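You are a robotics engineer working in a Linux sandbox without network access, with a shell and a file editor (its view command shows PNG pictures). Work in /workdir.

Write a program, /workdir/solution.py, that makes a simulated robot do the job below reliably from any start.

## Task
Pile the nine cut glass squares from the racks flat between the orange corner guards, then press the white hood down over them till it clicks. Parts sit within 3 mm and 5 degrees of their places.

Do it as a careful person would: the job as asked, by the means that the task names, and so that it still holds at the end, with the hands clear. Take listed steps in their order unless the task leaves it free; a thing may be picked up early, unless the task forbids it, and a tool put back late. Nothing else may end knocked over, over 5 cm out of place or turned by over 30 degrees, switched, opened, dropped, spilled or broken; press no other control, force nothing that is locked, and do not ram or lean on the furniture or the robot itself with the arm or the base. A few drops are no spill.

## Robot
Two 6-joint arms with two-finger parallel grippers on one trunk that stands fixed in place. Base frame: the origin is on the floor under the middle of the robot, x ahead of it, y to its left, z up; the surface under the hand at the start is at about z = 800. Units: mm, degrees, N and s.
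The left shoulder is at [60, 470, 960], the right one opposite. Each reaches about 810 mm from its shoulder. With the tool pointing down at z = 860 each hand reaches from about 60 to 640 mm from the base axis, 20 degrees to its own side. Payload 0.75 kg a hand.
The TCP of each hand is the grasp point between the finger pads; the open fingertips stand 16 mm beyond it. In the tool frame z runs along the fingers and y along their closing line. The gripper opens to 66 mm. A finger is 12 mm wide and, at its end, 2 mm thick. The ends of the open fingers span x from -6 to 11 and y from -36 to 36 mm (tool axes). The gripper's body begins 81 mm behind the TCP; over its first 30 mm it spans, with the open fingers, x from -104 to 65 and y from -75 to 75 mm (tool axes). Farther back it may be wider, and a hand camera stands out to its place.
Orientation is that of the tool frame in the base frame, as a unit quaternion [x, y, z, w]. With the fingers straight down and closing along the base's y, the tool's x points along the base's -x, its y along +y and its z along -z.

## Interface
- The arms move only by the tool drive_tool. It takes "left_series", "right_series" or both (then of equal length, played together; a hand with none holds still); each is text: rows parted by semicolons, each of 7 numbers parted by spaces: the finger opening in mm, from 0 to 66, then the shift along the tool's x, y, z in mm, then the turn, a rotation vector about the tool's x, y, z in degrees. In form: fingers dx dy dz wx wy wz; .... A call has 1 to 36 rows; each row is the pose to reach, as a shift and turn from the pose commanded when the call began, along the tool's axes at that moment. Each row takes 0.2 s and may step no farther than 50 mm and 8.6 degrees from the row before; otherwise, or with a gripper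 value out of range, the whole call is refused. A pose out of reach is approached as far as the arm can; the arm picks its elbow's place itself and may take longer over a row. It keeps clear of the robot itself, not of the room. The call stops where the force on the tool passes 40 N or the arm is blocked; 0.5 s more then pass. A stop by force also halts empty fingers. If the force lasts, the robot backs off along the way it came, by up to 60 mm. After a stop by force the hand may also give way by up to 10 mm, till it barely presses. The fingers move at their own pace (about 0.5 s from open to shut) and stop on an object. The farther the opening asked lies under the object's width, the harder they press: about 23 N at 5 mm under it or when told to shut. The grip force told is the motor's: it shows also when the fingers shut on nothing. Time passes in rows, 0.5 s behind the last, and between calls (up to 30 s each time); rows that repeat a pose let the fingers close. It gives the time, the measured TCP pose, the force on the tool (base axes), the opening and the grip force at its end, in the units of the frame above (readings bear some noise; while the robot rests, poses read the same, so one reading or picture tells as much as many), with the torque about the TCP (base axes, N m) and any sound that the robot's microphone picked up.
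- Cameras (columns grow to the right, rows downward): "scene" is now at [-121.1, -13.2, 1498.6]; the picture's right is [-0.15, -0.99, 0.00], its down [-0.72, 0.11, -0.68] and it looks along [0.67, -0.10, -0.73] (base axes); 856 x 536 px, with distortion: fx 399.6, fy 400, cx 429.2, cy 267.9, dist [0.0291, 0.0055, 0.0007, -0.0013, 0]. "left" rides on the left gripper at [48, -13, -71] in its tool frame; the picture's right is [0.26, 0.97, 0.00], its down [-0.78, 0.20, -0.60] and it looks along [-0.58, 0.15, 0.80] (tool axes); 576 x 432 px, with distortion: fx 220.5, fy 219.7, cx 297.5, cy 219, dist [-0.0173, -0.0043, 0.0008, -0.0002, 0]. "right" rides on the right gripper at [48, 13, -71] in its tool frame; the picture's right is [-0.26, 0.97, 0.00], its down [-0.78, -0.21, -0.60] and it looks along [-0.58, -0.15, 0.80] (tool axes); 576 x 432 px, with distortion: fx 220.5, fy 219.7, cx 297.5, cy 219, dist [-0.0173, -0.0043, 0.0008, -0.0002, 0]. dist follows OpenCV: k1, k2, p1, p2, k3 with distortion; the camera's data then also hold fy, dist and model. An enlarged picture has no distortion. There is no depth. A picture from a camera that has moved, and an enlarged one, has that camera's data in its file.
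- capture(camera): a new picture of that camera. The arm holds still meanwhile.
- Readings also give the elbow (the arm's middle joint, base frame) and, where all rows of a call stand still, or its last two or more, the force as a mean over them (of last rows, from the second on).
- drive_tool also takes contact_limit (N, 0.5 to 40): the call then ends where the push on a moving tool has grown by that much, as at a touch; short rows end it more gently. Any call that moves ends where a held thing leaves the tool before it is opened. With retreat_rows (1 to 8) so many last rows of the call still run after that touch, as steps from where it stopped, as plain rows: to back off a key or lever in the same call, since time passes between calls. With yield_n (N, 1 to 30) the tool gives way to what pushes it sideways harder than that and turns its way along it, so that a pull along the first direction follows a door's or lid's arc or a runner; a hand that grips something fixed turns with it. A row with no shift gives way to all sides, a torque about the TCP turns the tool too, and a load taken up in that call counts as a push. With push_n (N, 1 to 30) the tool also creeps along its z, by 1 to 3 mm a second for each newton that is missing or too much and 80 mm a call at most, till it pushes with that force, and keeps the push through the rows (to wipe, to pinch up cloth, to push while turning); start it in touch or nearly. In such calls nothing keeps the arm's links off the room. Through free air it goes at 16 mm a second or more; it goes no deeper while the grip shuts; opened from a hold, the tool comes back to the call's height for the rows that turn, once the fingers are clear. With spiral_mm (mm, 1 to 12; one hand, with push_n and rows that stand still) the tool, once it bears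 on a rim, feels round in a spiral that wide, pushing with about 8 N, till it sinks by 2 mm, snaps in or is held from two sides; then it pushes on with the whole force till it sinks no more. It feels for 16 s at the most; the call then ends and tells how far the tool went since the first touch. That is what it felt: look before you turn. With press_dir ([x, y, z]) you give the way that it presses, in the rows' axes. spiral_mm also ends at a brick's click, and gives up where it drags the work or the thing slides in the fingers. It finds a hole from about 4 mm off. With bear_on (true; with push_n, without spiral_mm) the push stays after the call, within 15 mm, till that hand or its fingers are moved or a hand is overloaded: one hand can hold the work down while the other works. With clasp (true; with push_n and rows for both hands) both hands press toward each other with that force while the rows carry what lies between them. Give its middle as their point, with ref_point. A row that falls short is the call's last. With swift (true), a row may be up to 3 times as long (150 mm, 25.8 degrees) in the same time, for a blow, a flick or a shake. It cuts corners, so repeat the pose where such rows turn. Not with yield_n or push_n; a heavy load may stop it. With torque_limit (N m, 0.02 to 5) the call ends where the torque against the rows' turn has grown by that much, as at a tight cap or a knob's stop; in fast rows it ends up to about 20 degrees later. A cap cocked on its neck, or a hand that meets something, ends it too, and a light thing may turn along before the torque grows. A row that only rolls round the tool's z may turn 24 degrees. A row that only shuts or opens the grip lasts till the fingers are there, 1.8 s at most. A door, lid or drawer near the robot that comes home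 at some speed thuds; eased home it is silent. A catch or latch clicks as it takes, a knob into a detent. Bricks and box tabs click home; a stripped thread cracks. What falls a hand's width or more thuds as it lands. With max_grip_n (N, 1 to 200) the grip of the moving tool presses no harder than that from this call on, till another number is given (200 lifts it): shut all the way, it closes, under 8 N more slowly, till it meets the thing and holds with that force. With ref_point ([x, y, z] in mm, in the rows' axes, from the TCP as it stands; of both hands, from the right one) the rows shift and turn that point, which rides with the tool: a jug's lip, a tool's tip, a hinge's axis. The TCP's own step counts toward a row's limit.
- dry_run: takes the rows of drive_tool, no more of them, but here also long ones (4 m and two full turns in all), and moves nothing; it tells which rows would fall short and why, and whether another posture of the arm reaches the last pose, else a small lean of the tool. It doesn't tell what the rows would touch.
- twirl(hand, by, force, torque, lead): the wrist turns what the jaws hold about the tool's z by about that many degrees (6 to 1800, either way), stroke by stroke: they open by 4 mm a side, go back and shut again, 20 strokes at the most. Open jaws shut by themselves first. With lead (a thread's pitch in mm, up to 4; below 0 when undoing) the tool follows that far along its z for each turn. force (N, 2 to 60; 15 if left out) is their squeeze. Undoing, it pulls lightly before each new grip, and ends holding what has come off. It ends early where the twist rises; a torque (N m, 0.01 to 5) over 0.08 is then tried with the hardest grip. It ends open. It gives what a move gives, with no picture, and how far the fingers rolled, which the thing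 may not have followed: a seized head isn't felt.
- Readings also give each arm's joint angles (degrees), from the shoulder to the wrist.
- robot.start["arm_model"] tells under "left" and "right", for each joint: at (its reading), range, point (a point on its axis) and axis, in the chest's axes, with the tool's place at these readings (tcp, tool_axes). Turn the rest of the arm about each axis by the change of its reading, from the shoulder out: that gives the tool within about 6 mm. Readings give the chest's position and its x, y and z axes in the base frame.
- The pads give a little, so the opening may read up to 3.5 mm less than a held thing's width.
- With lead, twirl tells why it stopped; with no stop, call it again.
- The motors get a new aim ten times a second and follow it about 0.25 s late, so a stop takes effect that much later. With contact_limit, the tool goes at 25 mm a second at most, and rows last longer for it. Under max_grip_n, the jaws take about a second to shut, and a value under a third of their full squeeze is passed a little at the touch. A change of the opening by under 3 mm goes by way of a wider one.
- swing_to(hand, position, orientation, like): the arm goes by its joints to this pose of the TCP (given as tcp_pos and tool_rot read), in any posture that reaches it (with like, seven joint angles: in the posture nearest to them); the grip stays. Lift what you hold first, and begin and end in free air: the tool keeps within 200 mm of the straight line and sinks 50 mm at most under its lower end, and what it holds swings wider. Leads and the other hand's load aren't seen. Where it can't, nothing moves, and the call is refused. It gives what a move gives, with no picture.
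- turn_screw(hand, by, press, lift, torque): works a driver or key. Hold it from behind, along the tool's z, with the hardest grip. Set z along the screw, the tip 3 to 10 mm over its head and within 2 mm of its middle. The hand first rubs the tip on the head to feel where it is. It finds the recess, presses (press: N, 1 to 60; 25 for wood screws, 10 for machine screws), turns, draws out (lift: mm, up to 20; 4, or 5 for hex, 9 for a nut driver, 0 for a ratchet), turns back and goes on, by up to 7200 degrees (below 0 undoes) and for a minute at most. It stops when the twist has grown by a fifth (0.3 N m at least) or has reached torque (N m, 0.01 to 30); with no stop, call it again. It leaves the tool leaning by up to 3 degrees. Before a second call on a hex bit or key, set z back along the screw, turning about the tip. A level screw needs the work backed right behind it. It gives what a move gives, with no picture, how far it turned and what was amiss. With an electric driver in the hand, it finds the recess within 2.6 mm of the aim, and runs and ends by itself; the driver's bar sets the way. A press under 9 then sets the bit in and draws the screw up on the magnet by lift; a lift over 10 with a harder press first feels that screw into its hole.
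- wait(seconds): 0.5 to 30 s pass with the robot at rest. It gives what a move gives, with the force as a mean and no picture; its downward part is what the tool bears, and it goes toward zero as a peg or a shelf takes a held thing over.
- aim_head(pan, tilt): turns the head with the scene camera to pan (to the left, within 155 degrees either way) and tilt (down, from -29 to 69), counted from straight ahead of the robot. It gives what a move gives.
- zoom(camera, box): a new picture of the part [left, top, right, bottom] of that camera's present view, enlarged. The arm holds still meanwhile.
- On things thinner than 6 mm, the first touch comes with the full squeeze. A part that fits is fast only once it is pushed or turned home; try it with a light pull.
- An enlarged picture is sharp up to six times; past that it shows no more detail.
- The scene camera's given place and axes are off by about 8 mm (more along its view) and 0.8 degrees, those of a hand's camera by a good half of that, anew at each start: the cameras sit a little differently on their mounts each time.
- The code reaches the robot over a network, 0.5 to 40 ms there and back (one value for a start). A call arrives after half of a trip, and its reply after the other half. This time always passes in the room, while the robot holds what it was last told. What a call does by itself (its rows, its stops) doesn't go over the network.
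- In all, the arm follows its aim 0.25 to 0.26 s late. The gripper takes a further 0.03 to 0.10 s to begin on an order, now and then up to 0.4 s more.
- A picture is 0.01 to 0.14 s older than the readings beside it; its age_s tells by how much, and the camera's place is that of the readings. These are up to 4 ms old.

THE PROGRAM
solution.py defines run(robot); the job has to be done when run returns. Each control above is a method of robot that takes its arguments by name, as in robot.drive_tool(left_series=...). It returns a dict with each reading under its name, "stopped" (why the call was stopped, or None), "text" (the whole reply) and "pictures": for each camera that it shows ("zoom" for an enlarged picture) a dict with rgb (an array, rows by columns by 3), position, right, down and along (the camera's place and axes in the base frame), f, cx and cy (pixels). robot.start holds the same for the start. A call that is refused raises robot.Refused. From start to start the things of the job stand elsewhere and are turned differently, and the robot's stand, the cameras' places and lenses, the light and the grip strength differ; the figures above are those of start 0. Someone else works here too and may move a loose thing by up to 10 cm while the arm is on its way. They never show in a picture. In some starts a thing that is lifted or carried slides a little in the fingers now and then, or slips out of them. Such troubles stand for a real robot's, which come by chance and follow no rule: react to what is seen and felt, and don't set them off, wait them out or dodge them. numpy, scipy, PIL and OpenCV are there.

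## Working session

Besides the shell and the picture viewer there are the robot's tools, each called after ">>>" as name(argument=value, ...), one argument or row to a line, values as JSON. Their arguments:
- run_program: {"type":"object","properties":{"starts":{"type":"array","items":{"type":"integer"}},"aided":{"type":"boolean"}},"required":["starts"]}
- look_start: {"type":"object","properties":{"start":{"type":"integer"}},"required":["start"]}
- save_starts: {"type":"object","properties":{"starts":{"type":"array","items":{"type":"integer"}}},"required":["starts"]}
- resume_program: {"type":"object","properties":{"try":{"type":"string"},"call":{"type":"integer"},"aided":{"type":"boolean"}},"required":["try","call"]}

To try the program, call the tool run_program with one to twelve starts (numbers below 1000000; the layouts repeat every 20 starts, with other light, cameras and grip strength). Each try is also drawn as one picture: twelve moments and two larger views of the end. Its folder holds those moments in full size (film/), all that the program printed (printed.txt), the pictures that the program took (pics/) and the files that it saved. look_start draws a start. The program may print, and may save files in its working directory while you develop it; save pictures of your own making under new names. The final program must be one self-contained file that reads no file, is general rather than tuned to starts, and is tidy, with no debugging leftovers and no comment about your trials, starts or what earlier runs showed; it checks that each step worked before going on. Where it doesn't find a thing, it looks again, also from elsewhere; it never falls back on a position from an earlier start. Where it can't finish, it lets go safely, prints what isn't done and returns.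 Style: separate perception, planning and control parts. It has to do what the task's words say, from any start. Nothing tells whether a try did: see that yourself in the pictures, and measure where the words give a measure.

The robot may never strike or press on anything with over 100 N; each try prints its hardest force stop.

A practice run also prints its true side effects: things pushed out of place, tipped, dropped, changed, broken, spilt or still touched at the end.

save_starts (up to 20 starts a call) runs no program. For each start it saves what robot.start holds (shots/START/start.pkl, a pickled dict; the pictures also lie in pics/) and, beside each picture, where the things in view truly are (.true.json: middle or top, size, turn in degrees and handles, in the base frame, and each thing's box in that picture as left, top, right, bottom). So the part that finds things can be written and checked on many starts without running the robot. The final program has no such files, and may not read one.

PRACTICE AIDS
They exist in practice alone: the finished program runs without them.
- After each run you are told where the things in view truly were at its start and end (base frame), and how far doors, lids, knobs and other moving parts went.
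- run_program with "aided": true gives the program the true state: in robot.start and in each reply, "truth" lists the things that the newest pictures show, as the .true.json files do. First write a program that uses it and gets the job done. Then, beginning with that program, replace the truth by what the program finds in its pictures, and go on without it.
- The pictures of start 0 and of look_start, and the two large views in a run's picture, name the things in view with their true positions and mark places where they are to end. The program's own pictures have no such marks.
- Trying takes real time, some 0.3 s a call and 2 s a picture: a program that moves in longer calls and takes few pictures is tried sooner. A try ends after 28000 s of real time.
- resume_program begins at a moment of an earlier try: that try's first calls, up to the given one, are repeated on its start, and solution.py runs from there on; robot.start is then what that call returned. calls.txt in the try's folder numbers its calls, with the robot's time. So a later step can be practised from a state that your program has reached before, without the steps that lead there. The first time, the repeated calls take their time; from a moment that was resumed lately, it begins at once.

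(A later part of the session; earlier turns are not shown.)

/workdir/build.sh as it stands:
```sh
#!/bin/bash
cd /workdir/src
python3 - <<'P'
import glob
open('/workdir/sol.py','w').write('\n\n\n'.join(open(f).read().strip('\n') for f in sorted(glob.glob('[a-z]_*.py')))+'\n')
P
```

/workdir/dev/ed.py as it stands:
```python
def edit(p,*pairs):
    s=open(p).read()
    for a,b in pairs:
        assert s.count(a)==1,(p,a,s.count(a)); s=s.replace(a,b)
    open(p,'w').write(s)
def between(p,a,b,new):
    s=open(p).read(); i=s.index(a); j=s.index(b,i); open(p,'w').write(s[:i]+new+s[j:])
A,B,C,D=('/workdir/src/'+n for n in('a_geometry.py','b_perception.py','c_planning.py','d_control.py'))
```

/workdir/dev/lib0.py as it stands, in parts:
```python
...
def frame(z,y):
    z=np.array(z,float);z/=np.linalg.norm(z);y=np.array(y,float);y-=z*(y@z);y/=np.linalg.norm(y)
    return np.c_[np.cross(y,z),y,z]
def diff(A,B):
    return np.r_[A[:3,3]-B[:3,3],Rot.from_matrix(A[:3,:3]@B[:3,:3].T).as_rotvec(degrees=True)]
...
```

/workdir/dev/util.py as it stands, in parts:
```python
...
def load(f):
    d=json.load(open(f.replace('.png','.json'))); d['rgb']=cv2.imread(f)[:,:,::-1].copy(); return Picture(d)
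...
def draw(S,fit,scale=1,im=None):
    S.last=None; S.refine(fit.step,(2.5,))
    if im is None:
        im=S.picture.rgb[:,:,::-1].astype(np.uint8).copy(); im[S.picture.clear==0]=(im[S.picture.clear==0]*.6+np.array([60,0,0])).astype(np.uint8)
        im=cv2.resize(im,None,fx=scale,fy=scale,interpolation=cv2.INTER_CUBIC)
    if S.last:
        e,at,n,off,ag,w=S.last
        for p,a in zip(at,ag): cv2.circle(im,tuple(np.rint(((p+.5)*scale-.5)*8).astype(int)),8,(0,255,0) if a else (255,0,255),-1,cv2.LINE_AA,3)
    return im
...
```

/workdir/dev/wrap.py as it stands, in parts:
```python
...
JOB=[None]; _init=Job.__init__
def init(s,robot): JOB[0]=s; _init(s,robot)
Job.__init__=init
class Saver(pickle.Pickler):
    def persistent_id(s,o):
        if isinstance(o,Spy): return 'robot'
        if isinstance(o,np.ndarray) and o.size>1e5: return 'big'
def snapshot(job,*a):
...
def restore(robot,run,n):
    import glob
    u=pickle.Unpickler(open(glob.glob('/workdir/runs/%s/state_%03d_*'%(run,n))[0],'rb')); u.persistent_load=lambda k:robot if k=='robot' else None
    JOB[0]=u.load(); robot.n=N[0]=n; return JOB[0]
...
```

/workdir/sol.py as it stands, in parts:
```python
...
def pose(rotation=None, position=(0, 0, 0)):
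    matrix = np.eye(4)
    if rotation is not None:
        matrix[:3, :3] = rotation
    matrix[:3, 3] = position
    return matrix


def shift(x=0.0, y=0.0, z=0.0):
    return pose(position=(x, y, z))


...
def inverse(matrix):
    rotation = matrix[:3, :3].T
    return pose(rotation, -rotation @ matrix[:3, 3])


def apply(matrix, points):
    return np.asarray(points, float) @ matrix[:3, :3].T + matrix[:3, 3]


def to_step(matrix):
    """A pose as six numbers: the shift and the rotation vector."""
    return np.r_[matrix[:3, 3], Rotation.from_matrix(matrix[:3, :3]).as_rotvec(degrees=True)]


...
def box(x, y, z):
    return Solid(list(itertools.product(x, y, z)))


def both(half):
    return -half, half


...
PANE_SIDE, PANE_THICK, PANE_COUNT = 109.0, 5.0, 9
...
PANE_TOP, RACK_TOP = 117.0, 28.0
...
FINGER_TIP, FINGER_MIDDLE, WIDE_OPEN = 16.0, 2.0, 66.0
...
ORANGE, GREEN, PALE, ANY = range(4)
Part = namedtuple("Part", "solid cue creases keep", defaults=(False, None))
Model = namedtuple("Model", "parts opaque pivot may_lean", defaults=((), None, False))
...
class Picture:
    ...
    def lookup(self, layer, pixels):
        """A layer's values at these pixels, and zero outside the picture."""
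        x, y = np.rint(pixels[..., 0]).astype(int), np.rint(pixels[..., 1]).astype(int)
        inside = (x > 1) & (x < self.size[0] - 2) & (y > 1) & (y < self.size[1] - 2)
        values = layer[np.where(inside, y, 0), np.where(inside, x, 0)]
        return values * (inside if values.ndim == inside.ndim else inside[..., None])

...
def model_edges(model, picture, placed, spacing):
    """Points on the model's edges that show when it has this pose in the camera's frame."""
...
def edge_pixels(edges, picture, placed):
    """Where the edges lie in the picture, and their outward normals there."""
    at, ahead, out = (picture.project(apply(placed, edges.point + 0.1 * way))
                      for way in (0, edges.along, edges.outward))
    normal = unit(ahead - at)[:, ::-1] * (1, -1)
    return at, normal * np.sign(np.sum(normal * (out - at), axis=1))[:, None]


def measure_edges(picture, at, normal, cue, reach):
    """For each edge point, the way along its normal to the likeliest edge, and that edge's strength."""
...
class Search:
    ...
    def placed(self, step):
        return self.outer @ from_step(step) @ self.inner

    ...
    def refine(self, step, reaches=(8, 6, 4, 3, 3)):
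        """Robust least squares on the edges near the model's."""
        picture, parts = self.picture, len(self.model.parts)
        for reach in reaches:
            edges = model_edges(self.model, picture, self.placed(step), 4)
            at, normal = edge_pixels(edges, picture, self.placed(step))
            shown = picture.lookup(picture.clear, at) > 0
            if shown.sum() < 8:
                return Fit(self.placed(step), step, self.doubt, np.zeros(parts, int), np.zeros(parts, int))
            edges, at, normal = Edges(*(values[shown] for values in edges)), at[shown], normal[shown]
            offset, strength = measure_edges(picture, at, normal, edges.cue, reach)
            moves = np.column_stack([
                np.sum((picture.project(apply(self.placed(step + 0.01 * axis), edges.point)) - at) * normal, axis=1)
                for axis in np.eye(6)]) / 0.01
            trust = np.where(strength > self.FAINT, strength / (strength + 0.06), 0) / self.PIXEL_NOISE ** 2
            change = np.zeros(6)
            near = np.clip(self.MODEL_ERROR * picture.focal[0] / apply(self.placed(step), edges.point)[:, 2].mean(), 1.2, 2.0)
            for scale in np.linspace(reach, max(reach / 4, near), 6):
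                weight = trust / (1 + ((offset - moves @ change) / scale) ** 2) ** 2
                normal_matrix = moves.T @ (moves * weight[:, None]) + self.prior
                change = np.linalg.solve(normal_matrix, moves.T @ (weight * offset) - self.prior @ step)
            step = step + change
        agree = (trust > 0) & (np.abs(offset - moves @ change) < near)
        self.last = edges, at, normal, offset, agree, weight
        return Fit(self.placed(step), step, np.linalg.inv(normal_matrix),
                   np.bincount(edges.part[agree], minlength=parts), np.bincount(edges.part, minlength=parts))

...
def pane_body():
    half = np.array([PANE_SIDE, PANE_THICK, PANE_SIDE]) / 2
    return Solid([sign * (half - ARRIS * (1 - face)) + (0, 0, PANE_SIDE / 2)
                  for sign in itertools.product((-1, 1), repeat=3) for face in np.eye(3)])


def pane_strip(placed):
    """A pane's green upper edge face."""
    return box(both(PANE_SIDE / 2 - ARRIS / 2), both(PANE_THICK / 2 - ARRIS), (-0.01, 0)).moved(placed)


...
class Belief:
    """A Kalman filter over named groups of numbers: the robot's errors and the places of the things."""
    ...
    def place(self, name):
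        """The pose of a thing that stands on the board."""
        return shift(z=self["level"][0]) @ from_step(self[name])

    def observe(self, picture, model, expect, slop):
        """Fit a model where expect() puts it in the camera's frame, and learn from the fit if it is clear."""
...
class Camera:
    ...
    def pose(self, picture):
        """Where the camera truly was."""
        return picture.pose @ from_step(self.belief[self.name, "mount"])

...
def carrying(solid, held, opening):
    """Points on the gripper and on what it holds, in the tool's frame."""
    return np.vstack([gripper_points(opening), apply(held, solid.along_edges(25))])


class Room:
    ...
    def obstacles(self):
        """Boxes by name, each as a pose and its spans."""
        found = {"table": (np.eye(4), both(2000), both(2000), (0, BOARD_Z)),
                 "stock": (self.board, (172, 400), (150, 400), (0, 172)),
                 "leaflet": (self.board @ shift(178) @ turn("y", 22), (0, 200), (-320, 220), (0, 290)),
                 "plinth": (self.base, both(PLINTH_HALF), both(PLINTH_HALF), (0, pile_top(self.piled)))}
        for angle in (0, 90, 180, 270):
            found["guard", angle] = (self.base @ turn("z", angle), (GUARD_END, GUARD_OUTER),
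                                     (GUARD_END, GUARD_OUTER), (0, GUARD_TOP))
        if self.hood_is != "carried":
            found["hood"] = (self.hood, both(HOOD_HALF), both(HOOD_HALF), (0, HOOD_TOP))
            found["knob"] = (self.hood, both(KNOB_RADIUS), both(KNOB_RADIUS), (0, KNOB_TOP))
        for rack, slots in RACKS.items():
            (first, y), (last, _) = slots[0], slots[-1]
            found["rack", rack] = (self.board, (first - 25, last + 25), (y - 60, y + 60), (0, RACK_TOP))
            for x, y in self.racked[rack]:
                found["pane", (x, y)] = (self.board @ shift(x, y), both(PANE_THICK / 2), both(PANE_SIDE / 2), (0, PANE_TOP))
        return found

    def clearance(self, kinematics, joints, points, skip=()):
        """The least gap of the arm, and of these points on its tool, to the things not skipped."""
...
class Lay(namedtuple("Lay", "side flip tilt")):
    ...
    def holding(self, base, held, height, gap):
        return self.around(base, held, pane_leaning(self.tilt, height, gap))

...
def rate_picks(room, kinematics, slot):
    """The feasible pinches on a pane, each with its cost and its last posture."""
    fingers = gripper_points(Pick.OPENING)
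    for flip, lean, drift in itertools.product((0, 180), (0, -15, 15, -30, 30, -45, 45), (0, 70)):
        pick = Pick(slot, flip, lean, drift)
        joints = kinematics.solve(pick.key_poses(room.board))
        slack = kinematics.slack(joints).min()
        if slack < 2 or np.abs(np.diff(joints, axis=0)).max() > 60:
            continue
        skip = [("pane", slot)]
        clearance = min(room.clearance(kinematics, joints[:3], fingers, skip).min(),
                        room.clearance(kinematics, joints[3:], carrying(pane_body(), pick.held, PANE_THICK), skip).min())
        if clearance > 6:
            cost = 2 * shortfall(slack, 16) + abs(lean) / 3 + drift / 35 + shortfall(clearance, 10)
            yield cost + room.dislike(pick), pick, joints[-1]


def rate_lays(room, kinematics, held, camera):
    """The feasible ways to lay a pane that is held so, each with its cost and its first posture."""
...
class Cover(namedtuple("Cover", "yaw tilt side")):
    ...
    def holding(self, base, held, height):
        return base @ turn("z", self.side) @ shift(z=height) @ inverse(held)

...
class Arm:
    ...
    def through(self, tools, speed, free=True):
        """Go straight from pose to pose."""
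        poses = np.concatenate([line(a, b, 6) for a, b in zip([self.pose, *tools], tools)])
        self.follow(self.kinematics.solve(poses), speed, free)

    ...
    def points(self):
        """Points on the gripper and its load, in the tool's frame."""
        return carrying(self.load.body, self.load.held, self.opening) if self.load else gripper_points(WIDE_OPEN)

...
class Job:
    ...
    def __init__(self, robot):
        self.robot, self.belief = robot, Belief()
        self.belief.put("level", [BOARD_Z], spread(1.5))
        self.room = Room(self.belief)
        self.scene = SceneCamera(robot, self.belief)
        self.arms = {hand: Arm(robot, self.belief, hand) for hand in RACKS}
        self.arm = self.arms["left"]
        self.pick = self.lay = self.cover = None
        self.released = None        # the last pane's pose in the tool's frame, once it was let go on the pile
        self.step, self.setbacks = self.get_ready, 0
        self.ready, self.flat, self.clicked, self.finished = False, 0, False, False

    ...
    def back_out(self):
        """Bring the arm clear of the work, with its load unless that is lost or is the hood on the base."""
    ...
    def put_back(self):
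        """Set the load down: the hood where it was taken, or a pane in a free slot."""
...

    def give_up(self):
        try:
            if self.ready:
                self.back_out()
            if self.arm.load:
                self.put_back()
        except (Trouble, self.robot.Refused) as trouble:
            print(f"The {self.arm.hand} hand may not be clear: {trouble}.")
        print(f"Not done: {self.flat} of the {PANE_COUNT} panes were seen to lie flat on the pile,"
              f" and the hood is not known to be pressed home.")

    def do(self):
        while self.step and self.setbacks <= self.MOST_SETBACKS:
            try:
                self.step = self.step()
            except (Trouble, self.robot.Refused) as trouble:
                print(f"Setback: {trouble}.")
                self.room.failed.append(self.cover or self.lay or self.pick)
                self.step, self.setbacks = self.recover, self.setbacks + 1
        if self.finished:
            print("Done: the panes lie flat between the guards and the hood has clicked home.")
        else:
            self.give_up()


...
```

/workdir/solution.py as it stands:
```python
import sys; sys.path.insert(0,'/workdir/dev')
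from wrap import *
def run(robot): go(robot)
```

```bash
cd /workdir/dev; python3 - <<'P'
from ed import *
edit(B,('        self.last = edges, at, normal, offset, agree, weight\n',''))
edit('util.py',('''    S.last=None; S.refine(fit.step,(2.5,))
''','''    e=model_edges(S.model,S.picture,S.placed(fit.step),4); at,n=edge_pixels(e,S.picture,S.placed(fit.step)); k=S.picture.lookup(S.picture.clear,at)>0; S.last=None
    if k.sum():
        off,st=measure_edges(S.picture,at[k],n[k],e.cue[k],2.5); S.last=e,at[k],n[k],off,(st>S.FAINT)&(abs(off)<1.8),None
'''))
between(D,'    def give_up(self):','    def do(self):','''    def give_up(self):
        """Put down what is held, get clear, and tell what is left to do."""
        try:
            if self.ready:
                self.back_out()
            if self.arm.load:
                self.put_back()
        except self.failures as trouble:
            state = "still holds its load, for want of a safe place" if self.arm.load else "may not be clear"
            print(f"The {self.arm.hand} hand {state}: {trouble}.")
        left = PANE_COUNT - self.flat
        print("Not done: " + (f"piling {left} of the {PANE_COUNT} panes, and " if left else "") + "pressing the hood home.")

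''')
edit(D,('except (Trouble, self.robot.Refused) as trouble:','except self.failures as trouble:'),
('''        self.robot, self.belief = robot, Belief()
''','''        self.failures = Trouble, robot.Refused, np.linalg.LinAlgError
        self.belief = Belief()
'''))
edit('wrap.py',('def init(s,robot): JOB[0]=s;','def init(s,robot): JOB[0]=s; s.robot=robot;'),("if isinstance(o,Spy): return 'robot'","if isinstance(o,Spy): return 'robot'\n        if isinstance(o,type) and o.__name__=='Refused': return 'refused'"),("robot if k=='robot' else None","robot if k=='robot' else getattr(robot,'Refused',None) if k=='refused' else None"))
P
cd ..; ./build.sh; python3 - <<'P'
import ast,re,collections
s=open('/workdir/sol.py').read(); t=ast.parse(s)
words=collections.Counter(re.findall(r'[A-Za-z_]\w*',s))
names=set()
for n in ast.walk(t):
    if isinstance(n,(ast.FunctionDef,ast.ClassDef)): names.add(n.name)
    if isinstance(n,ast.Name) and isinstance(n.ctx,ast.Store): names.add(n.id)
    if isinstance(n,ast.Attribute) and isinstance(n.ctx,ast.Store): names.add(n.attr)
print([n for n in names if words[n]<2])
for f in ast.walk(t):
    if isinstance(f,ast.FunctionDef):
        st={n.id for n in ast.walk(f) if isinstance(n,ast.Name) and isinstance(n.ctx,ast.Store)}|{a.arg for a in f.args.args}
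        ld={n.id for n in ast.walk(f) if isinstance(n,ast.Name) and isinstance(n.ctx,ast.Load)}
        if st-ld-{'_','self'}: print(f.name,st-ld)
at={n.attr for n in ast.walk(t) if isinstance(n,ast.Attribute) and isinstance(n.ctx,ast.Store)}-{n.attr for n in ast.walk(t) if isinstance(n,ast.Attribute) and isinstance(n.ctx,ast.Load)}; print(at)
P
grep -n '.\{121,\}' src/*.py | cut -c1-175; grep -n 'self.robot' src/d_control.py
```

```text
['run', '__getitem__']
set()
src/b_perception.py:226:            near = np.clip(self.MODEL_ERROR * picture.focal[0] / apply(self.placed(step), edges.point)[:, 2].mean(), 1.2, 2.0)
src/b_perception.py:324:    return Model([Part(pane_strip(np.eye(4)), GREEN, False, lambda p: ~at_ends(p)), Part(pane_body(), ANY, False, in_view)],
src/b_perception.py:331:    rims = [box(both(half), thick, (0, 1))] + [box((x - 0.5, x + 0.5), thick, (0, PANE_TOP - RACK_TOP)) for x in both(half)]
src/b_perception.py:435:        return self.belief.observe(picture, model, lambda: inverse(self.pose(picture)) @ self.belief.place(name), self.SLOP)
src/b_perception.py:511:        grid = itertools.product(np.linspace(-12, 12, 7), np.linspace(-12, 12, 7), np.linspace(-12, 12, 5), [0], [0], [0])
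src/c_planning.py:53:                found["pane", (x, y)] = (self.board @ shift(x, y), both(PANE_THICK / 2), both(PANE_SIDE / 2), (0, PANE_TOP))
src/c_planning.py:163:        angles = np.linspace(tilt - np.arcsin((WIDE_OPEN - PANE_THICK) / 2 / PANE_SIDE), np.arcsin(-to_tip[1] / PANE_SIDE), 12)
src/c_planning.py:180:        shut = [self.holding(base, held, height, gap) for height, gap in ((self.ABOVE, self.GAP), (self.ENTRY, self.GAP), (floor, 0))]
src/c_planning.py:200:                        room.clearance(kinematics, joints[3:], carrying(pane_body(), pick.held, PANE_THICK), skip).min())
src/c_planning.py:224:    plans = [(cost + np.abs(above - joints).max() / 40, lay) for cost, lay, above in rate_lays(room, kinematics, held, camera)]
src/c_planning.py:245:        if slack > 2 and np.abs(np.diff(way, axis=0)).max() < 60 and room.clearance(kinematics, way, points, ["rack"]).min() > 6:
src/d_control.py:61:        rows = (" ".join(f"{value:.2f}" for value in (self.asked_opening, *to_step(inverse(self.aim) @ aim))) for aim in aims)
src/d_control.py:221:        """The scene camera's enlarged picture of these points. The arm is masked, and so are the racked panes' edges."""
src/d_control.py:378:        """Shut the jaws on a pane and return its pose in the tool's frame. Both its ends show only while they are open."""
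src/d_control.py:398:        arm.through([lay.holding(room.base, load.held, height, lay.GAP) for height in (lay.ABOVE, lay.ENTRY + 12)], arm.GENTLE)
src/d_control.py:650:        print("Not done: " + (f"piling {left} of the {PANE_COUNT} panes, and " if left else "") + "pressing the hood home.")
31:        self.robot, self.belief, self.hand = robot, belief, hand
49:            reply = self.robot.swing_to(hand=self.hand, position=tool[:3, 3].tolist(),
52:        except self.robot.Refused:
62:        self.reply = self.robot.drive_tool(**{self.hand + "_series": "; ".join(rows)})
```

```bash
cd /workdir/dev; python3 - <<'P'
from ed import *
edit(B,('''            near = np.clip(self.MODEL_ERROR * picture.focal[0] / apply(self.placed(step), edges.point)[:, 2].mean(), 1.2, 2.0)
''','''            depth = apply(self.placed(step), edges.point)[:, 2].mean()
            near = np.clip(self.MODEL_ERROR * picture.focal[0] / depth, 1.2, 2.0)
'''),
('''    return Model([Part(pane_strip(np.eye(4)), GREEN, False, lambda p: ~at_ends(p)), Part(pane_body(), ANY, False, in_view)],
                 fingers, apply(inverse(held), (FINGER_MIDDLE, 0, FINGER_TIP / 2)))
''','''    parts = [Part(pane_strip(np.eye(4)), GREEN, False, lambda p: ~at_ends(p)), Part(pane_body(), ANY, False, in_view)]
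    return Model(parts, fingers, apply(inverse(held), (FINGER_MIDDLE, 0, FINGER_TIP / 2)))
'''),
('''    rims = [box(both(half), thick, (0, 1))] + [box((x - 0.5, x + 0.5), thick, (0, PANE_TOP - RACK_TOP)) for x in both(half)]
''','''    rims = [box((x - 0.5, x + 0.5), thick, (0, PANE_TOP - RACK_TOP)) for x in both(half)]
    rims.append(box(both(half), thick, (0, 1)))
'''),
('''        return self.belief.observe(picture, model, lambda: inverse(self.pose(picture)) @ self.belief.place(name), self.SLOP)
''','''        expect = lambda: inverse(self.pose(picture)) @ self.belief.place(name)
        return self.belief.observe(picture, model, expect, self.SLOP)
'''),
('itertools.product(np.linspace(-12, 12, 7), np.linspace(-12, 12, 7), np.linspace(-12, 12, 5), [0], [0], [0])','itertools.product(*(np.linspace(-12, 12, count) for count in (7, 7, 5)), [0], [0], [0])'))
edit(C,('''            for x, y in self.racked[rack]:
                found["pane", (x, y)] = (self.board @ shift(x, y), both(PANE_THICK / 2), both(PANE_SIDE / 2), (0, PANE_TOP))
''','''        for slot in self.slots:
            found["pane", slot] = (self.board @ shift(*slot), both(PANE_THICK / 2), both(PANE_SIDE / 2), (0, PANE_TOP))
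'''),
('''        angles = np.linspace(tilt - np.arcsin((WIDE_OPEN - PANE_THICK) / 2 / PANE_SIDE), np.arcsin(-to_tip[1] / PANE_SIDE), 12)
''','''        opened = tilt - np.arcsin((WIDE_OPEN - PANE_THICK) / 2 / PANE_SIDE)
        angles = np.linspace(opened, np.arcsin(-to_tip[1] / PANE_SIDE), 12)
'''),
('''        shut = [self.holding(base, held, height, gap) for height, gap in ((self.ABOVE, self.GAP), (self.ENTRY, self.GAP), (floor, 0))]
''','''        way_in = (self.ABOVE, self.GAP), (self.ENTRY, self.GAP), (floor, 0)
        shut = [self.holding(base, held, height, gap) for height, gap in way_in]
'''),
('''        skip = [("pane", slot)]
''','''        skip, laden = [("pane", slot)], carrying(pane_body(), pick.held, PANE_THICK)
'''),
('joints[3:], carrying(pane_body(), pick.held, PANE_THICK), skip)','joints[3:], laden, skip)'),
('''    plans = [(cost + np.abs(above - joints).max() / 40, lay) for cost, lay, above in rate_lays(room, kinematics, held, camera)]
''','''    plans = [(cost + np.abs(above - joints).max() / 40, lay)
             for cost, lay, above in rate_lays(room, kinematics, held, camera)]
'''),
('''        if slack > 2 and np.abs(np.diff(way, axis=0)).max() < 60 and room.clearance(kinematics, way, points, ["rack"]).min() > 6:
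''','''        if slack < 2 or np.abs(np.diff(way, axis=0)).max() > 60:
            continue
        if room.clearance(kinematics, way, points, ["rack"]).min() > 6:
'''))
edit(D,('''        rows = (" ".join(f"{value:.2f}" for value in (self.asked_opening, *to_step(inverse(self.aim) @ aim))) for aim in aims)
        self.reply = self.robot.drive_tool(**{self.hand + "_series": "; ".join(rows)})
''','''        rows = [(self.asked_opening, *to_step(inverse(self.aim) @ aim)) for aim in aims]
        series = "; ".join(" ".join(f"{value:.2f}" for value in row) for row in rows)
        self.reply = self.robot.drive_tool(**{self.hand + "_series": series})
'''),
('''of these points. The arm is masked, and so are the racked panes' edges."""''','''of these points, with the arm and the racked panes' edges masked."""'''),
('''"""Shut the jaws on a pane and return its pose in the tool's frame. Both its ends show only while they are open."""''','''"""Shut the jaws on a pane; return its pose in the tool's frame. Both its ends show only while they are open."""'''),
('''        arm.through([lay.holding(room.base, load.held, height, lay.GAP) for height in (lay.ABOVE, lay.ENTRY + 12)], arm.GENTLE)
''','''        approach = [lay.holding(room.base, load.held, height, lay.GAP) for height in (lay.ABOVE, lay.ENTRY + 12)]
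        arm.through(approach, arm.GENTLE)
'''),
('''        print("Not done: " + (f"piling {left} of the {PANE_COUNT} panes, and " if left else "") + "pressing the hood home.")
''','''        piling = f"piling {left} of the {PANE_COUNT} panes, and " if left else ""
        print(f"Not done: {piling}pressing the hood home.")
'''))
P
cd ..; ./build.sh; grep -n '.\{121,\}' sol.py | cut -c1-150; cp sol.py solution.py; python3 -c "import solution"; grep -n -i -E 'open\(|pickle|truth|trial|debug|start [0-9]' solution.py
```

```text
414:            trials = steps[:, None] + scale * draw(len(steps), 80)
415:            trials[:, 0] = steps
416:            rating = self.rate(trials.reshape(-1, 6), edges, normal, blur).reshape(len(steps), -1)
417:            steps = trials[np.arange(len(steps)), rating.argmax(axis=1)]
```

>>> run_program(
  starts=[201,202,204,205,206,208,209,211,214,218,229,238],
)

```text
start 201: the program ran to its end; ended at 755 s after 368 calls; force stops 0; side effects: none; picture: runs/036_start201/film.png
truly, at the start (base frame, mm): square packing base middle [456.0, 107.0, 858.0], turned 159.0 degrees; cut glass square middle [391.0, 278.0, 871.0], turned -90.0 degrees; cut glass square middle [427.0, 279.0, 871.0], turned -90.0 degrees; cut glass square middle [463.0, 279.0, 871.0], turned -90.0 degrees; cut glass square middle [499.0, 279.0, 871.0], turned -90.0 degrees; cut glass square middle [535.0, 279.0, 871.0], turned -90.0 degrees; cut glass square middle [571.0, 279.0, 871.0], turned -90.0 degrees; cut glass square middle [366.0, -122.0, 871.0], turned -90.0 degrees; cut glass square middle [402.0, -122.0, 871.0], turned -90.0 degrees; cut glass square middle [438.0, -121.0, 871.0], turned -90.0 degrees; white packing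 hood middle [557.0, -116.0, 855.0], turned -90.0 degrees; packing board middle [481.0, 79.0, 818.0], turned -90.0 degrees; first square of the single glass strip middle [352.0, -347.0, 802.0], turned -91.0 degrees; second square of the single glass strip middle [461.0, -349.0, 802.0], turned -91.0 degrees; leaflet middle [758.0, 28.0, 933.0], turned -88.0 degrees; third square of the single glass strip middle [570.0, -351.0, 802.0], turned -91.0 degrees
truly, at the end (base frame, mm): square packing base middle [457.0, 107.0, 858.0], turned 159.0 degrees; cut glass square middle [458.0, 106.0, 856.0], turned -111.0 degrees; cut glass square middle [458.0, 107.0, 861.0], turned -111.0 degrees; cut glass square middle [458.0, 106.0, 866.0], turned -111.0 degrees; cut glass square middle [458.0, 106.0, 871.0], turned -111.0 degrees; cut glass square middle [456.0, 106.0, 876.0], turned -21.0 degrees; cut glass square middle [458.0, 107.0, 881.0], turned -111.0 degrees; cut glass square middle [456.0, 107.0, 886.0], turned -21.0 degrees; cut glass square middle [457.0, 108.0, 891.0], turned 159.0 degrees; cut glass square middle [458.0, 107.0, 896.0], turned 159.0 degrees; white packing hood middle [457.0, 107.0, 888.0], turned -112.0 degrees; single glass square middle [358.0, -517.0, 802.0], turned -83.0 degrees; first square of the single glass strip middle [352.0, -347.0, 802.0], turned -91.0 degrees; second square of the single glass strip middle [461.0, -349.0, 802.0], turned -91.0 degrees
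Setback: the board is not where it was.
Setback: the right arm was stopped: stopped in row 11 (right hand): the held thing left the tool; the commanded pose is now the measured one.
Done: the panes lie flat between the guards and the hood has clicked home.

start 202: the program ran to its end; ended at 655 s after 309 calls; force stops 0; side effects: none; picture: runs/036_start202/film.png
truly, at the start (base frame, mm): square packing base middle [465.0, -92.0, 858.0], turned -30.0 degrees; cut glass square middle [348.0, 130.0, 871.0], turned -90.0 degrees; cut glass square middle [384.0, 130.0, 871.0], turned -90.0 degrees; cut glass square middle [420.0, 130.0, 871.0], turned -90.0 degrees; cut glass square middle [456.0, 130.0, 871.0], turned -90.0 degrees; cut glass square middle [492.0, 130.0, 871.0], turned -90.0 degrees; cut glass square middle [528.0, 130.0, 871.0], turned -90.0 degrees; cut glass square middle [322.0, -270.0, 871.0], turned -90.0 degrees; cut glass square middle [358.0, -270.0, 871.0], turned -90.0 degrees; cut glass square middle [394.0, -270.0, 871.0], turned -90.0 degrees; white packing hood middle [513.0, -265.0, 855.0], turned -90.0 degrees; packing board middle [438.0, -70.0, 818.0], turned -90.0 degrees; second square of the single glass strip middle [411.0, -449.0, 802.0], turned -91.0 degrees; first square of the single glass strip middle [302.0, -447.0, 802.0], turned -91.0 degrees; third square of the single glass strip middle [520.0, -451.0, 802.0], turned -91.0 degrees; leaflet middle [718.0, -127.0, 933.0], turned -93.0 degrees
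truly, at the end (base frame, mm): square packing base middle [466.0, -93.0, 858.0], turned -30.0 degrees; cut glass square middle [466.0, -94.0, 856.0], turned -120.0 degrees; cut glass square middle [465.0, -93.0, 861.0], turned -120.0 degrees; cut glass square middle [464.0, -93.0, 866.0], turned -120.0 degrees; cut glass square middle [466.0, -94.0, 886.0], turned 60.0 degrees; cut glass square middle [466.0, -94.0, 891.0], turned 60.0 degrees; cut glass square middle [466.0, -94.0, 896.0], turned -120.0 degrees; cut glass square middle [467.0, -93.0, 871.0], turned -120.0 degrees; cut glass square middle [466.0, -93.0, 876.0], turned -30.0 degrees; cut glass square middle [465.0, -91.0, 881.0], turned -30.0 degrees; white packing hood middle [466.0, -93.0, 888.0], turned -31.0 degrees; first square of the single glass strip middle [302.0, -447.0, 802.0], turned -91.0 degrees; single glass square middle [308.0, -617.0, 802.0], turned -83.0 degrees; second square of the single glass strip middle [411.0, -449.0, 802.0], turned -91.0 degrees; third square of the single glass strip middle [520.0, -451.0, 802.0], turned -91.0 degrees
Done: the panes lie flat between the guards and the hood has clicked home.

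start 204: the program ran to its end; ended at 684 s after 320 calls; force stops 0; side effects: none; picture: runs/036_start204/film.png
truly, at the start (base frame, mm): square packing base middle [457.0, -72.0, 858.0], turned 138.0 degrees; cut glass square middle [288.0, 110.0, 871.0], turned -89.0 degrees; cut glass square middle [324.0, 111.0, 871.0], turned -89.0 degrees; cut glass square middle [360.0, 112.0, 871.0], turned -89.0 degrees; cut glass square middle [396.0, 113.0, 871.0], turned -89.0 degrees; cut glass square middle [432.0, 114.0, 871.0], turned -89.0 degrees; cut glass square middle [468.0, 115.0, 871.0], turned -89.0 degrees; cut glass square middle [273.0, -290.0, 871.0], turned -89.0 degrees; cut glass square middle [309.0, -290.0, 871.0], turned -89.0 degrees; cut glass square middle [345.0, -289.0, 871.0], turned -89.0 degrees; white packing hood middle [459.0, -308.0, 855.0], turned -106.0 degrees; packing board middle [383.0, -88.0, 818.0], turned -89.0 degrees; top square of the stack middle [625.0, 165.0, 973.0], turned -89.0 degrees; stacked glass square middle [624.0, 167.0, 963.0], turned -90.0 degrees; stacked glass square middle [627.0, 165.0, 968.0], turned -90.0 degrees; stacked glass square middle [624.0, 166.0, 958.0], turned -90.0 degrees
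truly, at the end (base frame, mm): square packing base middle [458.0, -71.0, 858.0], turned 138.0 degrees; cut glass square middle [458.0, -70.0, 871.0], turned -132.0 degrees; cut glass square middle [458.0, -70.0, 876.0], turned -132.0 degrees; cut glass square middle [459.0, -71.0, 881.0], turned 48.0 degrees; cut glass square middle [458.0, -72.0, 886.0], turned -132.0 degrees; cut glass square middle [459.0, -71.0, 891.0], turned 48.0 degrees; cut glass square middle [459.0, -72.0, 896.0], turned -132.0 degrees; cut glass square middle [458.0, -70.0, 856.0], turned -42.0 degrees; cut glass square middle [459.0, -71.0, 861.0], turned -42.0 degrees; cut glass square middle [459.0, -70.0, 866.0], turned -42.0 degrees; white packing hood middle [458.0, -71.0, 888.0], turned -132.0 degrees; first square of the single glass strip middle [252.0, -497.0, 802.0], turned -91.0 degrees; second square of the single glass strip middle [361.0, -499.0, 802.0], turned -91.0 degrees; single glass square middle [258.0, -667.0, 802.0], turned -83.0 degrees; third square of the single glass strip middle [470.0, -501.0, 802.0], turned -91.0 degrees; fourth square of the single glass strip middle [579.0, -502.0, 802.0], turned -91.0 degrees
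Done: the panes lie flat between the guards and the hood has clicked home.

start 205: the program ran to its end; ended at 692 s after 329 calls; force stops 0; side effects: none; picture: runs/036_start205/film.png
truly, at the start (base frame, mm): square packing base middle [502.0, 118.0, 858.0], turned -60.0 degrees; cut glass square middle [393.0, 302.0, 871.0], turned -89.0 degrees; cut glass square middle [429.0, 302.0, 871.0], turned -89.0 degrees; cut glass square middle [465.0, 303.0, 871.0], turned -89.0 degrees; cut glass square middle [501.0, 303.0, 871.0], turned -89.0 degrees; cut glass square middle [537.0, 304.0, 871.0], turned -89.0 degrees; cut glass square middle [573.0, 304.0, 871.0], turned -89.0 degrees; cut glass square middle [372.0, -98.0, 871.0], turned -89.0 degrees; cut glass square middle [408.0, -98.0, 871.0], turned -89.0 degrees; cut glass square middle [444.0, -98.0, 871.0], turned -89.0 degrees; white packing hood middle [563.0, -91.0, 855.0], turned -89.0 degrees; single glass square middle [358.0, -467.0, 802.0], turned -83.0 degrees; first square of the left glass strip middle [606.0, -638.0, 802.0], turned -90.0 degrees; first square of the middle glass strip middle [606.0, -748.0, 802.0], turned -90.0 degrees; packing board middle [486.0, 103.0, 818.0], turned -89.0 degrees; first square of the right glass strip middle [607.0, -858.0, 802.0], turned -90.0 degrees
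truly, at the end (base frame, mm): square packing base middle [504.0, 119.0, 858.0], turned -60.0 degrees; cut glass square middle [503.0, 118.0, 856.0], turned -60.0 degrees; cut glass square middle [503.0, 118.0, 861.0], turned -60.0 degrees; cut glass square middle [505.0, 119.0, 866.0], turned -60.0 degrees; cut glass square middle [503.0, 118.0, 871.0], turned -150.0 degrees; cut glass square middle [503.0, 118.0, 876.0], turned -60.0 degrees; cut glass square middle [504.0, 119.0, 881.0], turned -60.0 degrees; cut glass square middle [503.0, 118.0, 891.0], turned -60.0 degrees; cut glass square middle [503.0, 118.0, 896.0], turned 120.0 degrees; white packing hood middle [504.0, 119.0, 888.0], turned -60.0 degrees; single glass square middle [358.0, -467.0, 802.0], turned -83.0 degrees; first square of the single glass strip middle [352.0, -297.0, 802.0], turned -91.0 degrees; second square of the single glass strip middle [461.0, -299.0, 802.0], turned -91.0 degrees
Setback: the hood has not clicked.
Done: the panes lie flat between the guards and the hood has clicked home.

start 206: the program ran to its end; ended at 641 s after 324 calls; force stops 0; side effects: none; picture: runs/036_start206/film.png
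truly, at the start (base frame, mm): square packing base middle [409.0, -43.0, 858.0], turned 16.0 degrees; cut glass square middle [282.0, 183.0, 871.0], turned -89.0 degrees; cut glass square middle [318.0, 183.0, 871.0], turned -89.0 degrees; cut glass square middle [354.0, 184.0, 871.0], turned -89.0 degrees; cut glass square middle [390.0, 184.0, 871.0], turned -89.0 degrees; cut glass square middle [426.0, 184.0, 871.0], turned -89.0 degrees; cut glass square middle [462.0, 185.0, 871.0], turned -89.0 degrees; cut glass square middle [260.0, -217.0, 871.0], turned -89.0 degrees; cut glass square middle [296.0, -217.0, 871.0], turned -89.0 degrees; cut glass square middle [332.0, -217.0, 871.0], turned -89.0 degrees; white packing hood middle [451.0, -210.0, 855.0], turned -89.0 degrees; packing board middle [374.0, -16.0, 818.0], turned -89.0 degrees; second square of the single glass strip middle [361.0, -399.0, 802.0], turned -91.0 degrees; first square of the single glass strip middle [252.0, -397.0, 802.0], turned -91.0 degrees; third square of the single glass strip middle [470.0, -401.0, 802.0], turned -91.0 degrees; leaflet middle [694.0, -111.0, 933.0], turned -91.0 degrees
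truly, at the end (base frame, mm): square packing base middle [410.0, -43.0, 858.0], turned 16.0 degrees; cut glass square middle [411.0, -44.0, 856.0], turned -164.0 degrees; cut glass square middle [412.0, -44.0, 861.0], turned -164.0 degrees; cut glass square middle [411.0, -42.0, 866.0], turned -163.0 degrees; cut glass square middle [412.0, -44.0, 871.0], turned -164.0 degrees; cut glass square middle [411.0, -42.0, 876.0], turned -164.0 degrees; cut glass square middle [411.0, -42.0, 881.0], turned -164.0 degrees; cut glass square middle [411.0, -44.0, 886.0], turned -74.0 degrees; cut glass square middle [411.0, -42.0, 891.0], turned -74.0 degrees; white packing hood middle [410.0, -43.0, 888.0], turned -74.0 degrees; single glass square middle [258.0, -567.0, 802.0], turned -83.0 degrees; first square of the single glass strip middle [252.0, -397.0, 802.0], turned -91.0 degrees; second square of the single glass strip middle [361.0, -399.0, 802.0], turned -91.0 degrees; third square of the single glass strip middle [470.0, -401.0, 802.0], turned -91.0 degrees; top square of the stack middle [625.0, 266.0, 973.0], turned -89.0 degrees
Done: the panes lie flat between the guards and the hood has clicked home.

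start 208: the program ran to its end; ended at 649 s after 327 calls; force stops 0; side effects: none; picture: runs/036_start208/film.png
truly, at the start (base frame, mm): square packing base middle [351.0, -35.0, 858.0], turned 69.0 degrees; cut glass square middle [304.0, 188.0, 871.0], turned -91.0 degrees; cut glass square middle [340.0, 187.0, 871.0], turned -91.0 degrees; cut glass square middle [376.0, 187.0, 871.0], turned -91.0 degrees; cut glass square middle [412.0, 186.0, 871.0], turned -91.0 degrees; cut glass square middle [448.0, 185.0, 871.0], turned -91.0 degrees; cut glass square middle [484.0, 185.0, 871.0], turned -91.0 degrees; cut glass square middle [271.0, -212.0, 871.0], turned -91.0 degrees; cut glass square middle [307.0, -212.0, 871.0], turned -91.0 degrees; cut glass square middle [343.0, -213.0, 871.0], turned -91.0 degrees; white packing hood middle [462.0, -210.0, 855.0], turned -91.0 degrees; packing board middle [390.0, -14.0, 818.0], turned -91.0 degrees; top square of the stack middle [625.0, 265.0, 973.0], turned -89.0 degrees; stacked glass square middle [624.0, 267.0, 963.0], turned -90.0 degrees; stacked glass square middle [627.0, 265.0, 968.0], turned -90.0 degrees; stacked glass square middle [624.0, 266.0, 958.0], turned -90.0 degrees
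truly, at the end (base frame, mm): square packing base middle [352.0, -35.0, 858.0], turned 69.0 degrees; cut glass square middle [352.0, -37.0, 856.0], turned -111.0 degrees; cut glass square middle [352.0, -36.0, 861.0], turned -111.0 degrees; cut glass square middle [351.0, -35.0, 866.0], turned -111.0 degrees; cut glass square middle [351.0, -35.0, 871.0], turned -111.0 degrees; cut glass square middle [351.0, -35.0, 876.0], turned -112.0 degrees; cut glass square middle [351.0, -34.0, 881.0], turned -111.0 degrees; cut glass square middle [351.0, -34.0, 886.0], turned -111.0 degrees; cut glass square middle [353.0, -35.0, 891.0], turned -111.0 degrees; cut glass square middle [353.0, -35.0, 896.0], turned -21.0 degrees; white packing hood middle [352.0, -35.0, 888.0], turned -112.0 degrees; single glass square middle [258.0, -567.0, 802.0], turned -83.0 degrees; first square of the single glass strip middle [252.0, -397.0, 802.0], turned -91.0 degrees; second square of the single glass strip middle [361.0, -399.0, 802.0], turned -91.0 degrees; third square of the single glass strip middle [470.0, -401.0, 802.0], turned -91.0 degrees; top square of the stack middle [625.0, 265.0, 973.0], turned -89.0 degrees
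Done: the panes lie flat between the guards and the hood has clicked home.

start 209: the program ran to its end; ended at 652 s after 320 calls; force stops 0; side effects: none; picture: runs/036_start209/film.png
truly, at the start (base frame, mm): square packing base middle [570.0, 162.0, 858.0], turned 26.0 degrees; cut glass square middle [406.0, 339.0, 871.0], turned -92.0 degrees; cut glass square middle [442.0, 338.0, 871.0], turned -92.0 degrees; cut glass square middle [478.0, 337.0, 871.0], turned -92.0 degrees; cut glass square middle [514.0, 336.0, 871.0], turned -92.0 degrees; cut glass square middle [550.0, 334.0, 871.0], turned -92.0 degrees; cut glass square middle [586.0, 333.0, 871.0], turned -92.0 degrees; cut glass square middle [366.0, -60.0, 871.0], turned -92.0 degrees; cut glass square middle [402.0, -61.0, 871.0], turned -92.0 degrees; cut glass square middle [438.0, -62.0, 871.0], turned -92.0 degrees; white packing hood middle [553.0, -31.0, 855.0], turned 163.0 degrees; first square of the single glass strip middle [352.0, -297.0, 802.0], turned -91.0 degrees; packing board middle [489.0, 136.0, 818.0], turned -92.0 degrees; second square of the single glass strip middle [461.0, -299.0, 802.0], turned -91.0 degrees; third square of the single glass strip middle [570.0, -301.0, 802.0], turned -91.0 degrees
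truly, at the end (base frame, mm): square packing base middle [571.0, 161.0, 858.0], turned 27.0 degrees; white packing hood middle [571.0, 161.0, 888.0], turned -153.0 degrees; single glass square middle [358.0, -467.0, 802.0], turned -83.0 degrees; first square of the single glass strip middle [352.0, -297.0, 802.0], turned -91.0 degrees; second square of the single glass strip middle [461.0, -299.0, 802.0], turned -91.0 degrees
Done: the panes lie flat between the guards and the hood has clicked home.

start 211: the program ran to its end; ended at 622 s after 310 calls; force stops 0; side effects: none; picture: runs/036_start211/film.png
truly, at the start (base frame, mm): square packing base middle [357.0, 78.0, 858.0], turned -108.0 degrees; cut glass square middle [289.0, 262.0, 871.0], turned -90.0 degrees; cut glass square middle [325.0, 262.0, 871.0], turned -90.0 degrees; cut glass square middle [361.0, 262.0, 871.0], turned -90.0 degrees; cut glass square middle [397.0, 262.0, 871.0], turned -90.0 degrees; cut glass square middle [433.0, 262.0, 871.0], turned -90.0 degrees; cut glass square middle [469.0, 262.0, 871.0], turned -90.0 degrees; cut glass square middle [263.0, -138.0, 871.0], turned -90.0 degrees; cut glass square middle [299.0, -138.0, 871.0], turned -90.0 degrees; cut glass square middle [335.0, -138.0, 871.0], turned -90.0 degrees; white packing hood middle [456.0, -117.0, 855.0], turned 14.0 degrees; packing board middle [379.0, 62.0, 818.0], turned -90.0 degrees; top square of the stack middle [625.0, 315.0, 973.0], turned -89.0 degrees; stacked glass square middle [624.0, 317.0, 963.0], turned -90.0 degrees; stacked glass square middle [627.0, 315.0, 968.0], turned -90.0 degrees; stacked glass square middle [624.0, 316.0, 958.0], turned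 -90.0 degrees
truly, at the end (base frame, mm): square packing base middle [358.0, 78.0, 858.0], turned -108.0 degrees; cut glass square middle [359.0, 77.0, 856.0], turned -108.0 degrees; cut glass square middle [358.0, 77.0, 861.0], turned -108.0 degrees; cut glass square middle [359.0, 77.0, 866.0], turned -108.0 degrees; cut glass square middle [358.0, 77.0, 871.0], turned -108.0 degrees; cut glass square middle [359.0, 78.0, 876.0], turned -108.0 degrees; cut glass square middle [359.0, 78.0, 881.0], turned -108.0 degrees; cut glass square middle [358.0, 79.0, 896.0], turned -18.0 degrees; white packing hood middle [358.0, 78.0, 888.0], turned 72.0 degrees; single glass square middle [258.0, -517.0, 802.0], turned -83.0 degrees; second square of the single glass strip middle [361.0, -349.0, 802.0], turned -91.0 degrees; first square of the single glass strip middle [252.0, -347.0, 802.0], turned -91.0 degrees; top square of the stack middle [625.0, 315.0, 973.0], turned -89.0 degrees; stacked glass square middle [624.0, 317.0, 963.0], turned -90.0 degrees; stacked glass square middle [627.0, 315.0, 968.0], turned -90.0 degrees; third square of the single glass strip middle [470.0, -351.0, 802.0], turned -91.0 degrees
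Done: the panes lie flat between the guards and the hood has clicked home.

start 214: the program ran to its end; ended at 624 s after 313 calls; force stops 0; side effects: none; picture: runs/036_start214/film.png
truly, at the start (base frame, mm): square packing base middle [334.0, -49.0, 858.0], turned 90.0 degrees; cut glass square middle [298.0, 192.0, 871.0], turned -90.0 degrees; cut glass square middle [334.0, 192.0, 871.0], turned -90.0 degrees; cut glass square middle [370.0, 192.0, 871.0], turned -90.0 degrees; cut glass square middle [406.0, 191.0, 871.0], turned -90.0 degrees; cut glass square middle [442.0, 191.0, 871.0], turned -90.0 degrees; cut glass square middle [478.0, 191.0, 871.0], turned -90.0 degrees; cut glass square middle [270.0, -208.0, 871.0], turned -90.0 degrees; cut glass square middle [306.0, -208.0, 871.0], turned -90.0 degrees; cut glass square middle [342.0, -208.0, 871.0], turned -90.0 degrees; white packing hood middle [461.0, -204.0, 855.0], turned -90.0 degrees; packing board middle [387.0, -9.0, 818.0], turned -90.0 degrees; second square of the single glass strip middle [361.0, -399.0, 802.0], turned -91.0 degrees; first square of the single glass strip middle [252.0, -397.0, 802.0], turned -91.0 degrees; leaflet middle [693.0, -49.0, 933.0], turned -89.0 degrees; third square of the single glass strip middle [470.0, -401.0, 802.0], turned -91.0 degrees
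truly, at the end (base frame, mm): square packing base middle [334.0, -50.0, 858.0], turned 90.0 degrees; cut glass square middle [335.0, -50.0, 856.0], turned -90.0 degrees; cut glass square middle [335.0, -50.0, 861.0], turned -90.0 degrees; cut glass square middle [334.0, -50.0, 866.0], turned 180.0 degrees; cut glass square middle [333.0, -50.0, 871.0], turned 180.0 degrees; cut glass square middle [335.0, -49.0, 876.0], turned -90.0 degrees; cut glass square middle [335.0, -49.0, 881.0], turned -90.0 degrees; cut glass square middle [335.0, -48.0, 886.0], turned -90.0 degrees; cut glass square middle [335.0, -49.0, 891.0], turned -90.0 degrees; cut glass square middle [336.0, -49.0, 896.0], turned -90.0 degrees; white packing hood middle [334.0, -50.0, 888.0], turned -90.0 degrees; single glass square middle [258.0, -567.0, 802.0], turned -83.0 degrees; first square of the single glass strip middle [252.0, -397.0, 802.0], turned -91.0 degrees; second square of the single glass strip middle [361.0, -399.0, 802.0], turned -91.0 degrees; third square of the single glass strip middle [470.0, -401.0, 802.0], turned -91.0 degrees
Done: the panes lie flat between the guards and the hood has clicked home.

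start 218: the program ran to its end; ended at 626 s after 316 calls; force stops 0; side effects: none; picture: runs/036_start218/film.png
truly, at the start (base frame, mm): square packing base middle [577.0, -31.0, 858.0], turned -3.0 degrees; cut glass square middle [375.0, 119.0, 871.0], turned -90.0 degrees; cut glass square middle [411.0, 119.0, 871.0], turned -90.0 degrees; cut glass square middle [447.0, 119.0, 871.0], turned -90.0 degrees; cut glass square middle [483.0, 120.0, 871.0], turned -90.0 degrees; cut glass square middle [519.0, 120.0, 871.0], turned -90.0 degrees; cut glass square middle [555.0, 120.0, 871.0], turned -90.0 degrees; cut glass square middle [352.0, -281.0, 871.0], turned -90.0 degrees; cut glass square middle [388.0, -281.0, 871.0], turned -90.0 degrees; cut glass square middle [424.0, -281.0, 871.0], turned -90.0 degrees; white packing hood middle [556.0, -240.0, 855.0], turned -117.0 degrees; packing board middle [466.0, -80.0, 818.0], turned -90.0 degrees; first square of the single glass strip middle [352.0, -497.0, 802.0], turned -91.0 degrees
truly, at the end (base frame, mm): square packing base middle [577.0, -31.0, 858.0], turned -3.0 degrees; cut glass square middle [576.0, -31.0, 871.0], turned -93.0 degrees; cut glass square middle [577.0, -31.0, 876.0], turned -93.0 degrees; cut glass square middle [576.0, -30.0, 881.0], turned -93.0 degrees; cut glass square middle [577.0, -30.0, 886.0], turned -93.0 degrees; cut glass square middle [579.0, -30.0, 891.0], turned -93.0 degrees; cut glass square middle [578.0, -32.0, 896.0], turned -93.0 degrees; cut glass square middle [578.0, -31.0, 856.0], turned -93.0 degrees; cut glass square middle [578.0, -31.0, 861.0], turned -93.0 degrees; cut glass square middle [578.0, -30.0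, 866.0], turned -93.0 degrees; white packing hood middle [578.0, -31.0, 889.0], turned -93.0 degrees; first square of the single glass strip middle [352.0, -497.0, 802.0], turned -91.0 degrees; single glass square middle [358.0, -667.0, 802.0], turned -83.0 degrees; second square of the single glass strip middle [461.0, -499.0, 802.0], turned -91.0 degrees; third square of the single glass strip middle [570.0, -501.0, 802.0], turned -91.0 degrees
Done: the panes lie flat between the guards and the hood has clicked home.

start 229: the program ran to its end; ended at 649 s after 319 calls; force stops 0; side effects: none; picture: runs/036_start229/film.png
truly, at the start (base frame, mm): square packing base middle [570.0, 161.0, 858.0], turned 26.0 degrees; cut glass square middle [406.0, 339.0, 871.0], turned -92.0 degrees; cut glass square middle [442.0, 338.0, 871.0], turned -92.0 degrees; cut glass square middle [478.0, 337.0, 871.0], turned -92.0 degrees; cut glass square middle [514.0, 335.0, 871.0], turned -92.0 degrees; cut glass square middle [550.0, 334.0, 871.0], turned -92.0 degrees; cut glass square middle [586.0, 333.0, 871.0], turned -92.0 degrees; cut glass square middle [366.0, -60.0, 871.0], turned -92.0 degrees; cut glass square middle [402.0, -61.0, 871.0], turned -92.0 degrees; cut glass square middle [438.0, -62.0, 871.0], turned -92.0 degrees; white packing hood middle [553.0, -31.0, 855.0], turned 163.0 degrees; single glass square middle [358.0, -467.0, 802.0], turned -83.0 degrees; first square of the left glass strip middle [606.0, -638.0, 802.0], turned -90.0 degrees; first square of the middle glass strip middle [606.0, -748.0, 802.0], turned -90.0 degrees; first square of the single glass strip middle [352.0, -297.0, 802.0], turned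 -91.0 degrees; first square of the right glass strip middle [607.0, -858.0, 802.0], turned -90.0 degrees
truly, at the end (base frame, mm): square packing base middle [571.0, 161.0, 858.0], turned 26.0 degrees; white packing hood middle [571.0, 161.0, 888.0], turned -154.0 degrees; single glass square middle [358.0, -467.0, 802.0], turned -83.0 degrees; first square of the single glass strip middle [352.0, -297.0, 802.0], turned -91.0 degrees; second square of the single glass strip middle [461.0, -299.0, 802.0], turned -91.0 degrees
Done: the panes lie flat between the guards and the hood has clicked home.

start 238: the program ran to its end; ended at 637 s after 319 calls; force stops 0; side effects: none; picture: runs/036_start238/film.png
truly, at the start (base frame, mm): square packing base middle [577.0, -31.0, 858.0], turned -3.0 degrees; cut glass square middle [375.0, 119.0, 871.0], turned -90.0 degrees; cut glass square middle [411.0, 119.0, 871.0], turned -90.0 degrees; cut glass square middle [447.0, 119.0, 871.0], turned -90.0 degrees; cut glass square middle [483.0, 120.0, 871.0], turned -90.0 degrees; cut glass square middle [519.0, 120.0, 871.0], turned -90.0 degrees; cut glass square middle [555.0, 120.0, 871.0], turned -90.0 degrees; cut glass square middle [351.0, -281.0, 871.0], turned -90.0 degrees; cut glass square middle [387.0, -281.0, 871.0], turned -90.0 degrees; cut glass square middle [423.0, -281.0, 871.0], turned -90.0 degrees; white packing hood middle [556.0, -240.0, 855.0], turned -117.0 degrees; packing board middle [466.0, -81.0, 818.0], turned -90.0 degrees; first square of the single glass strip middle [352.0, -497.0, 802.0], turned -91.0 degrees; second square of the single glass strip middle [461.0, -499.0, 802.0], turned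 -91.0 degrees; third square of the single glass strip middle [570.0, -501.0, 802.0], turned -91.0 degrees
truly, at the end (base frame, mm): square packing base middle [578.0, -31.0, 858.0], turned -3.0 degrees; cut glass square middle [578.0, -32.0, 871.0], turned -93.0 degrees; cut glass square middle [577.0, -31.0, 876.0], turned -93.0 degrees; cut glass square middle [579.0, -32.0, 881.0], turned -93.0 degrees; cut glass square middle [578.0, -32.0, 886.0], turned -93.0 degrees; cut glass square middle [578.0, -32.0, 891.0], turned -93.0 degrees; cut glass square middle [579.0, -33.0, 896.0], turned -3.0 degrees; cut glass square middle [579.0, -31.0, 856.0], turned -93.0 degrees; cut glass square middle [578.0, -31.0, 861.0], turned -93.0 degrees; cut glass square middle [578.0, -31.0, 866.0], turned -93.0 degrees; white packing hood middle [578.0, -31.0, 888.0], turned -93.0 degrees; first square of the single glass strip middle [352.0, -497.0, 802.0], turned -91.0 degrees; single glass square middle [358.0, -667.0, 802.0], turned -83.0 degrees; second square of the single glass strip middle [461.0, -499.0, 802.0], turned -91.0 degrees; third square of the single glass strip middle [570.0, -501.0, 802.0], turned -91.0 degrees
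Done: the panes lie flat between the guards and the hood has clicked home.
```

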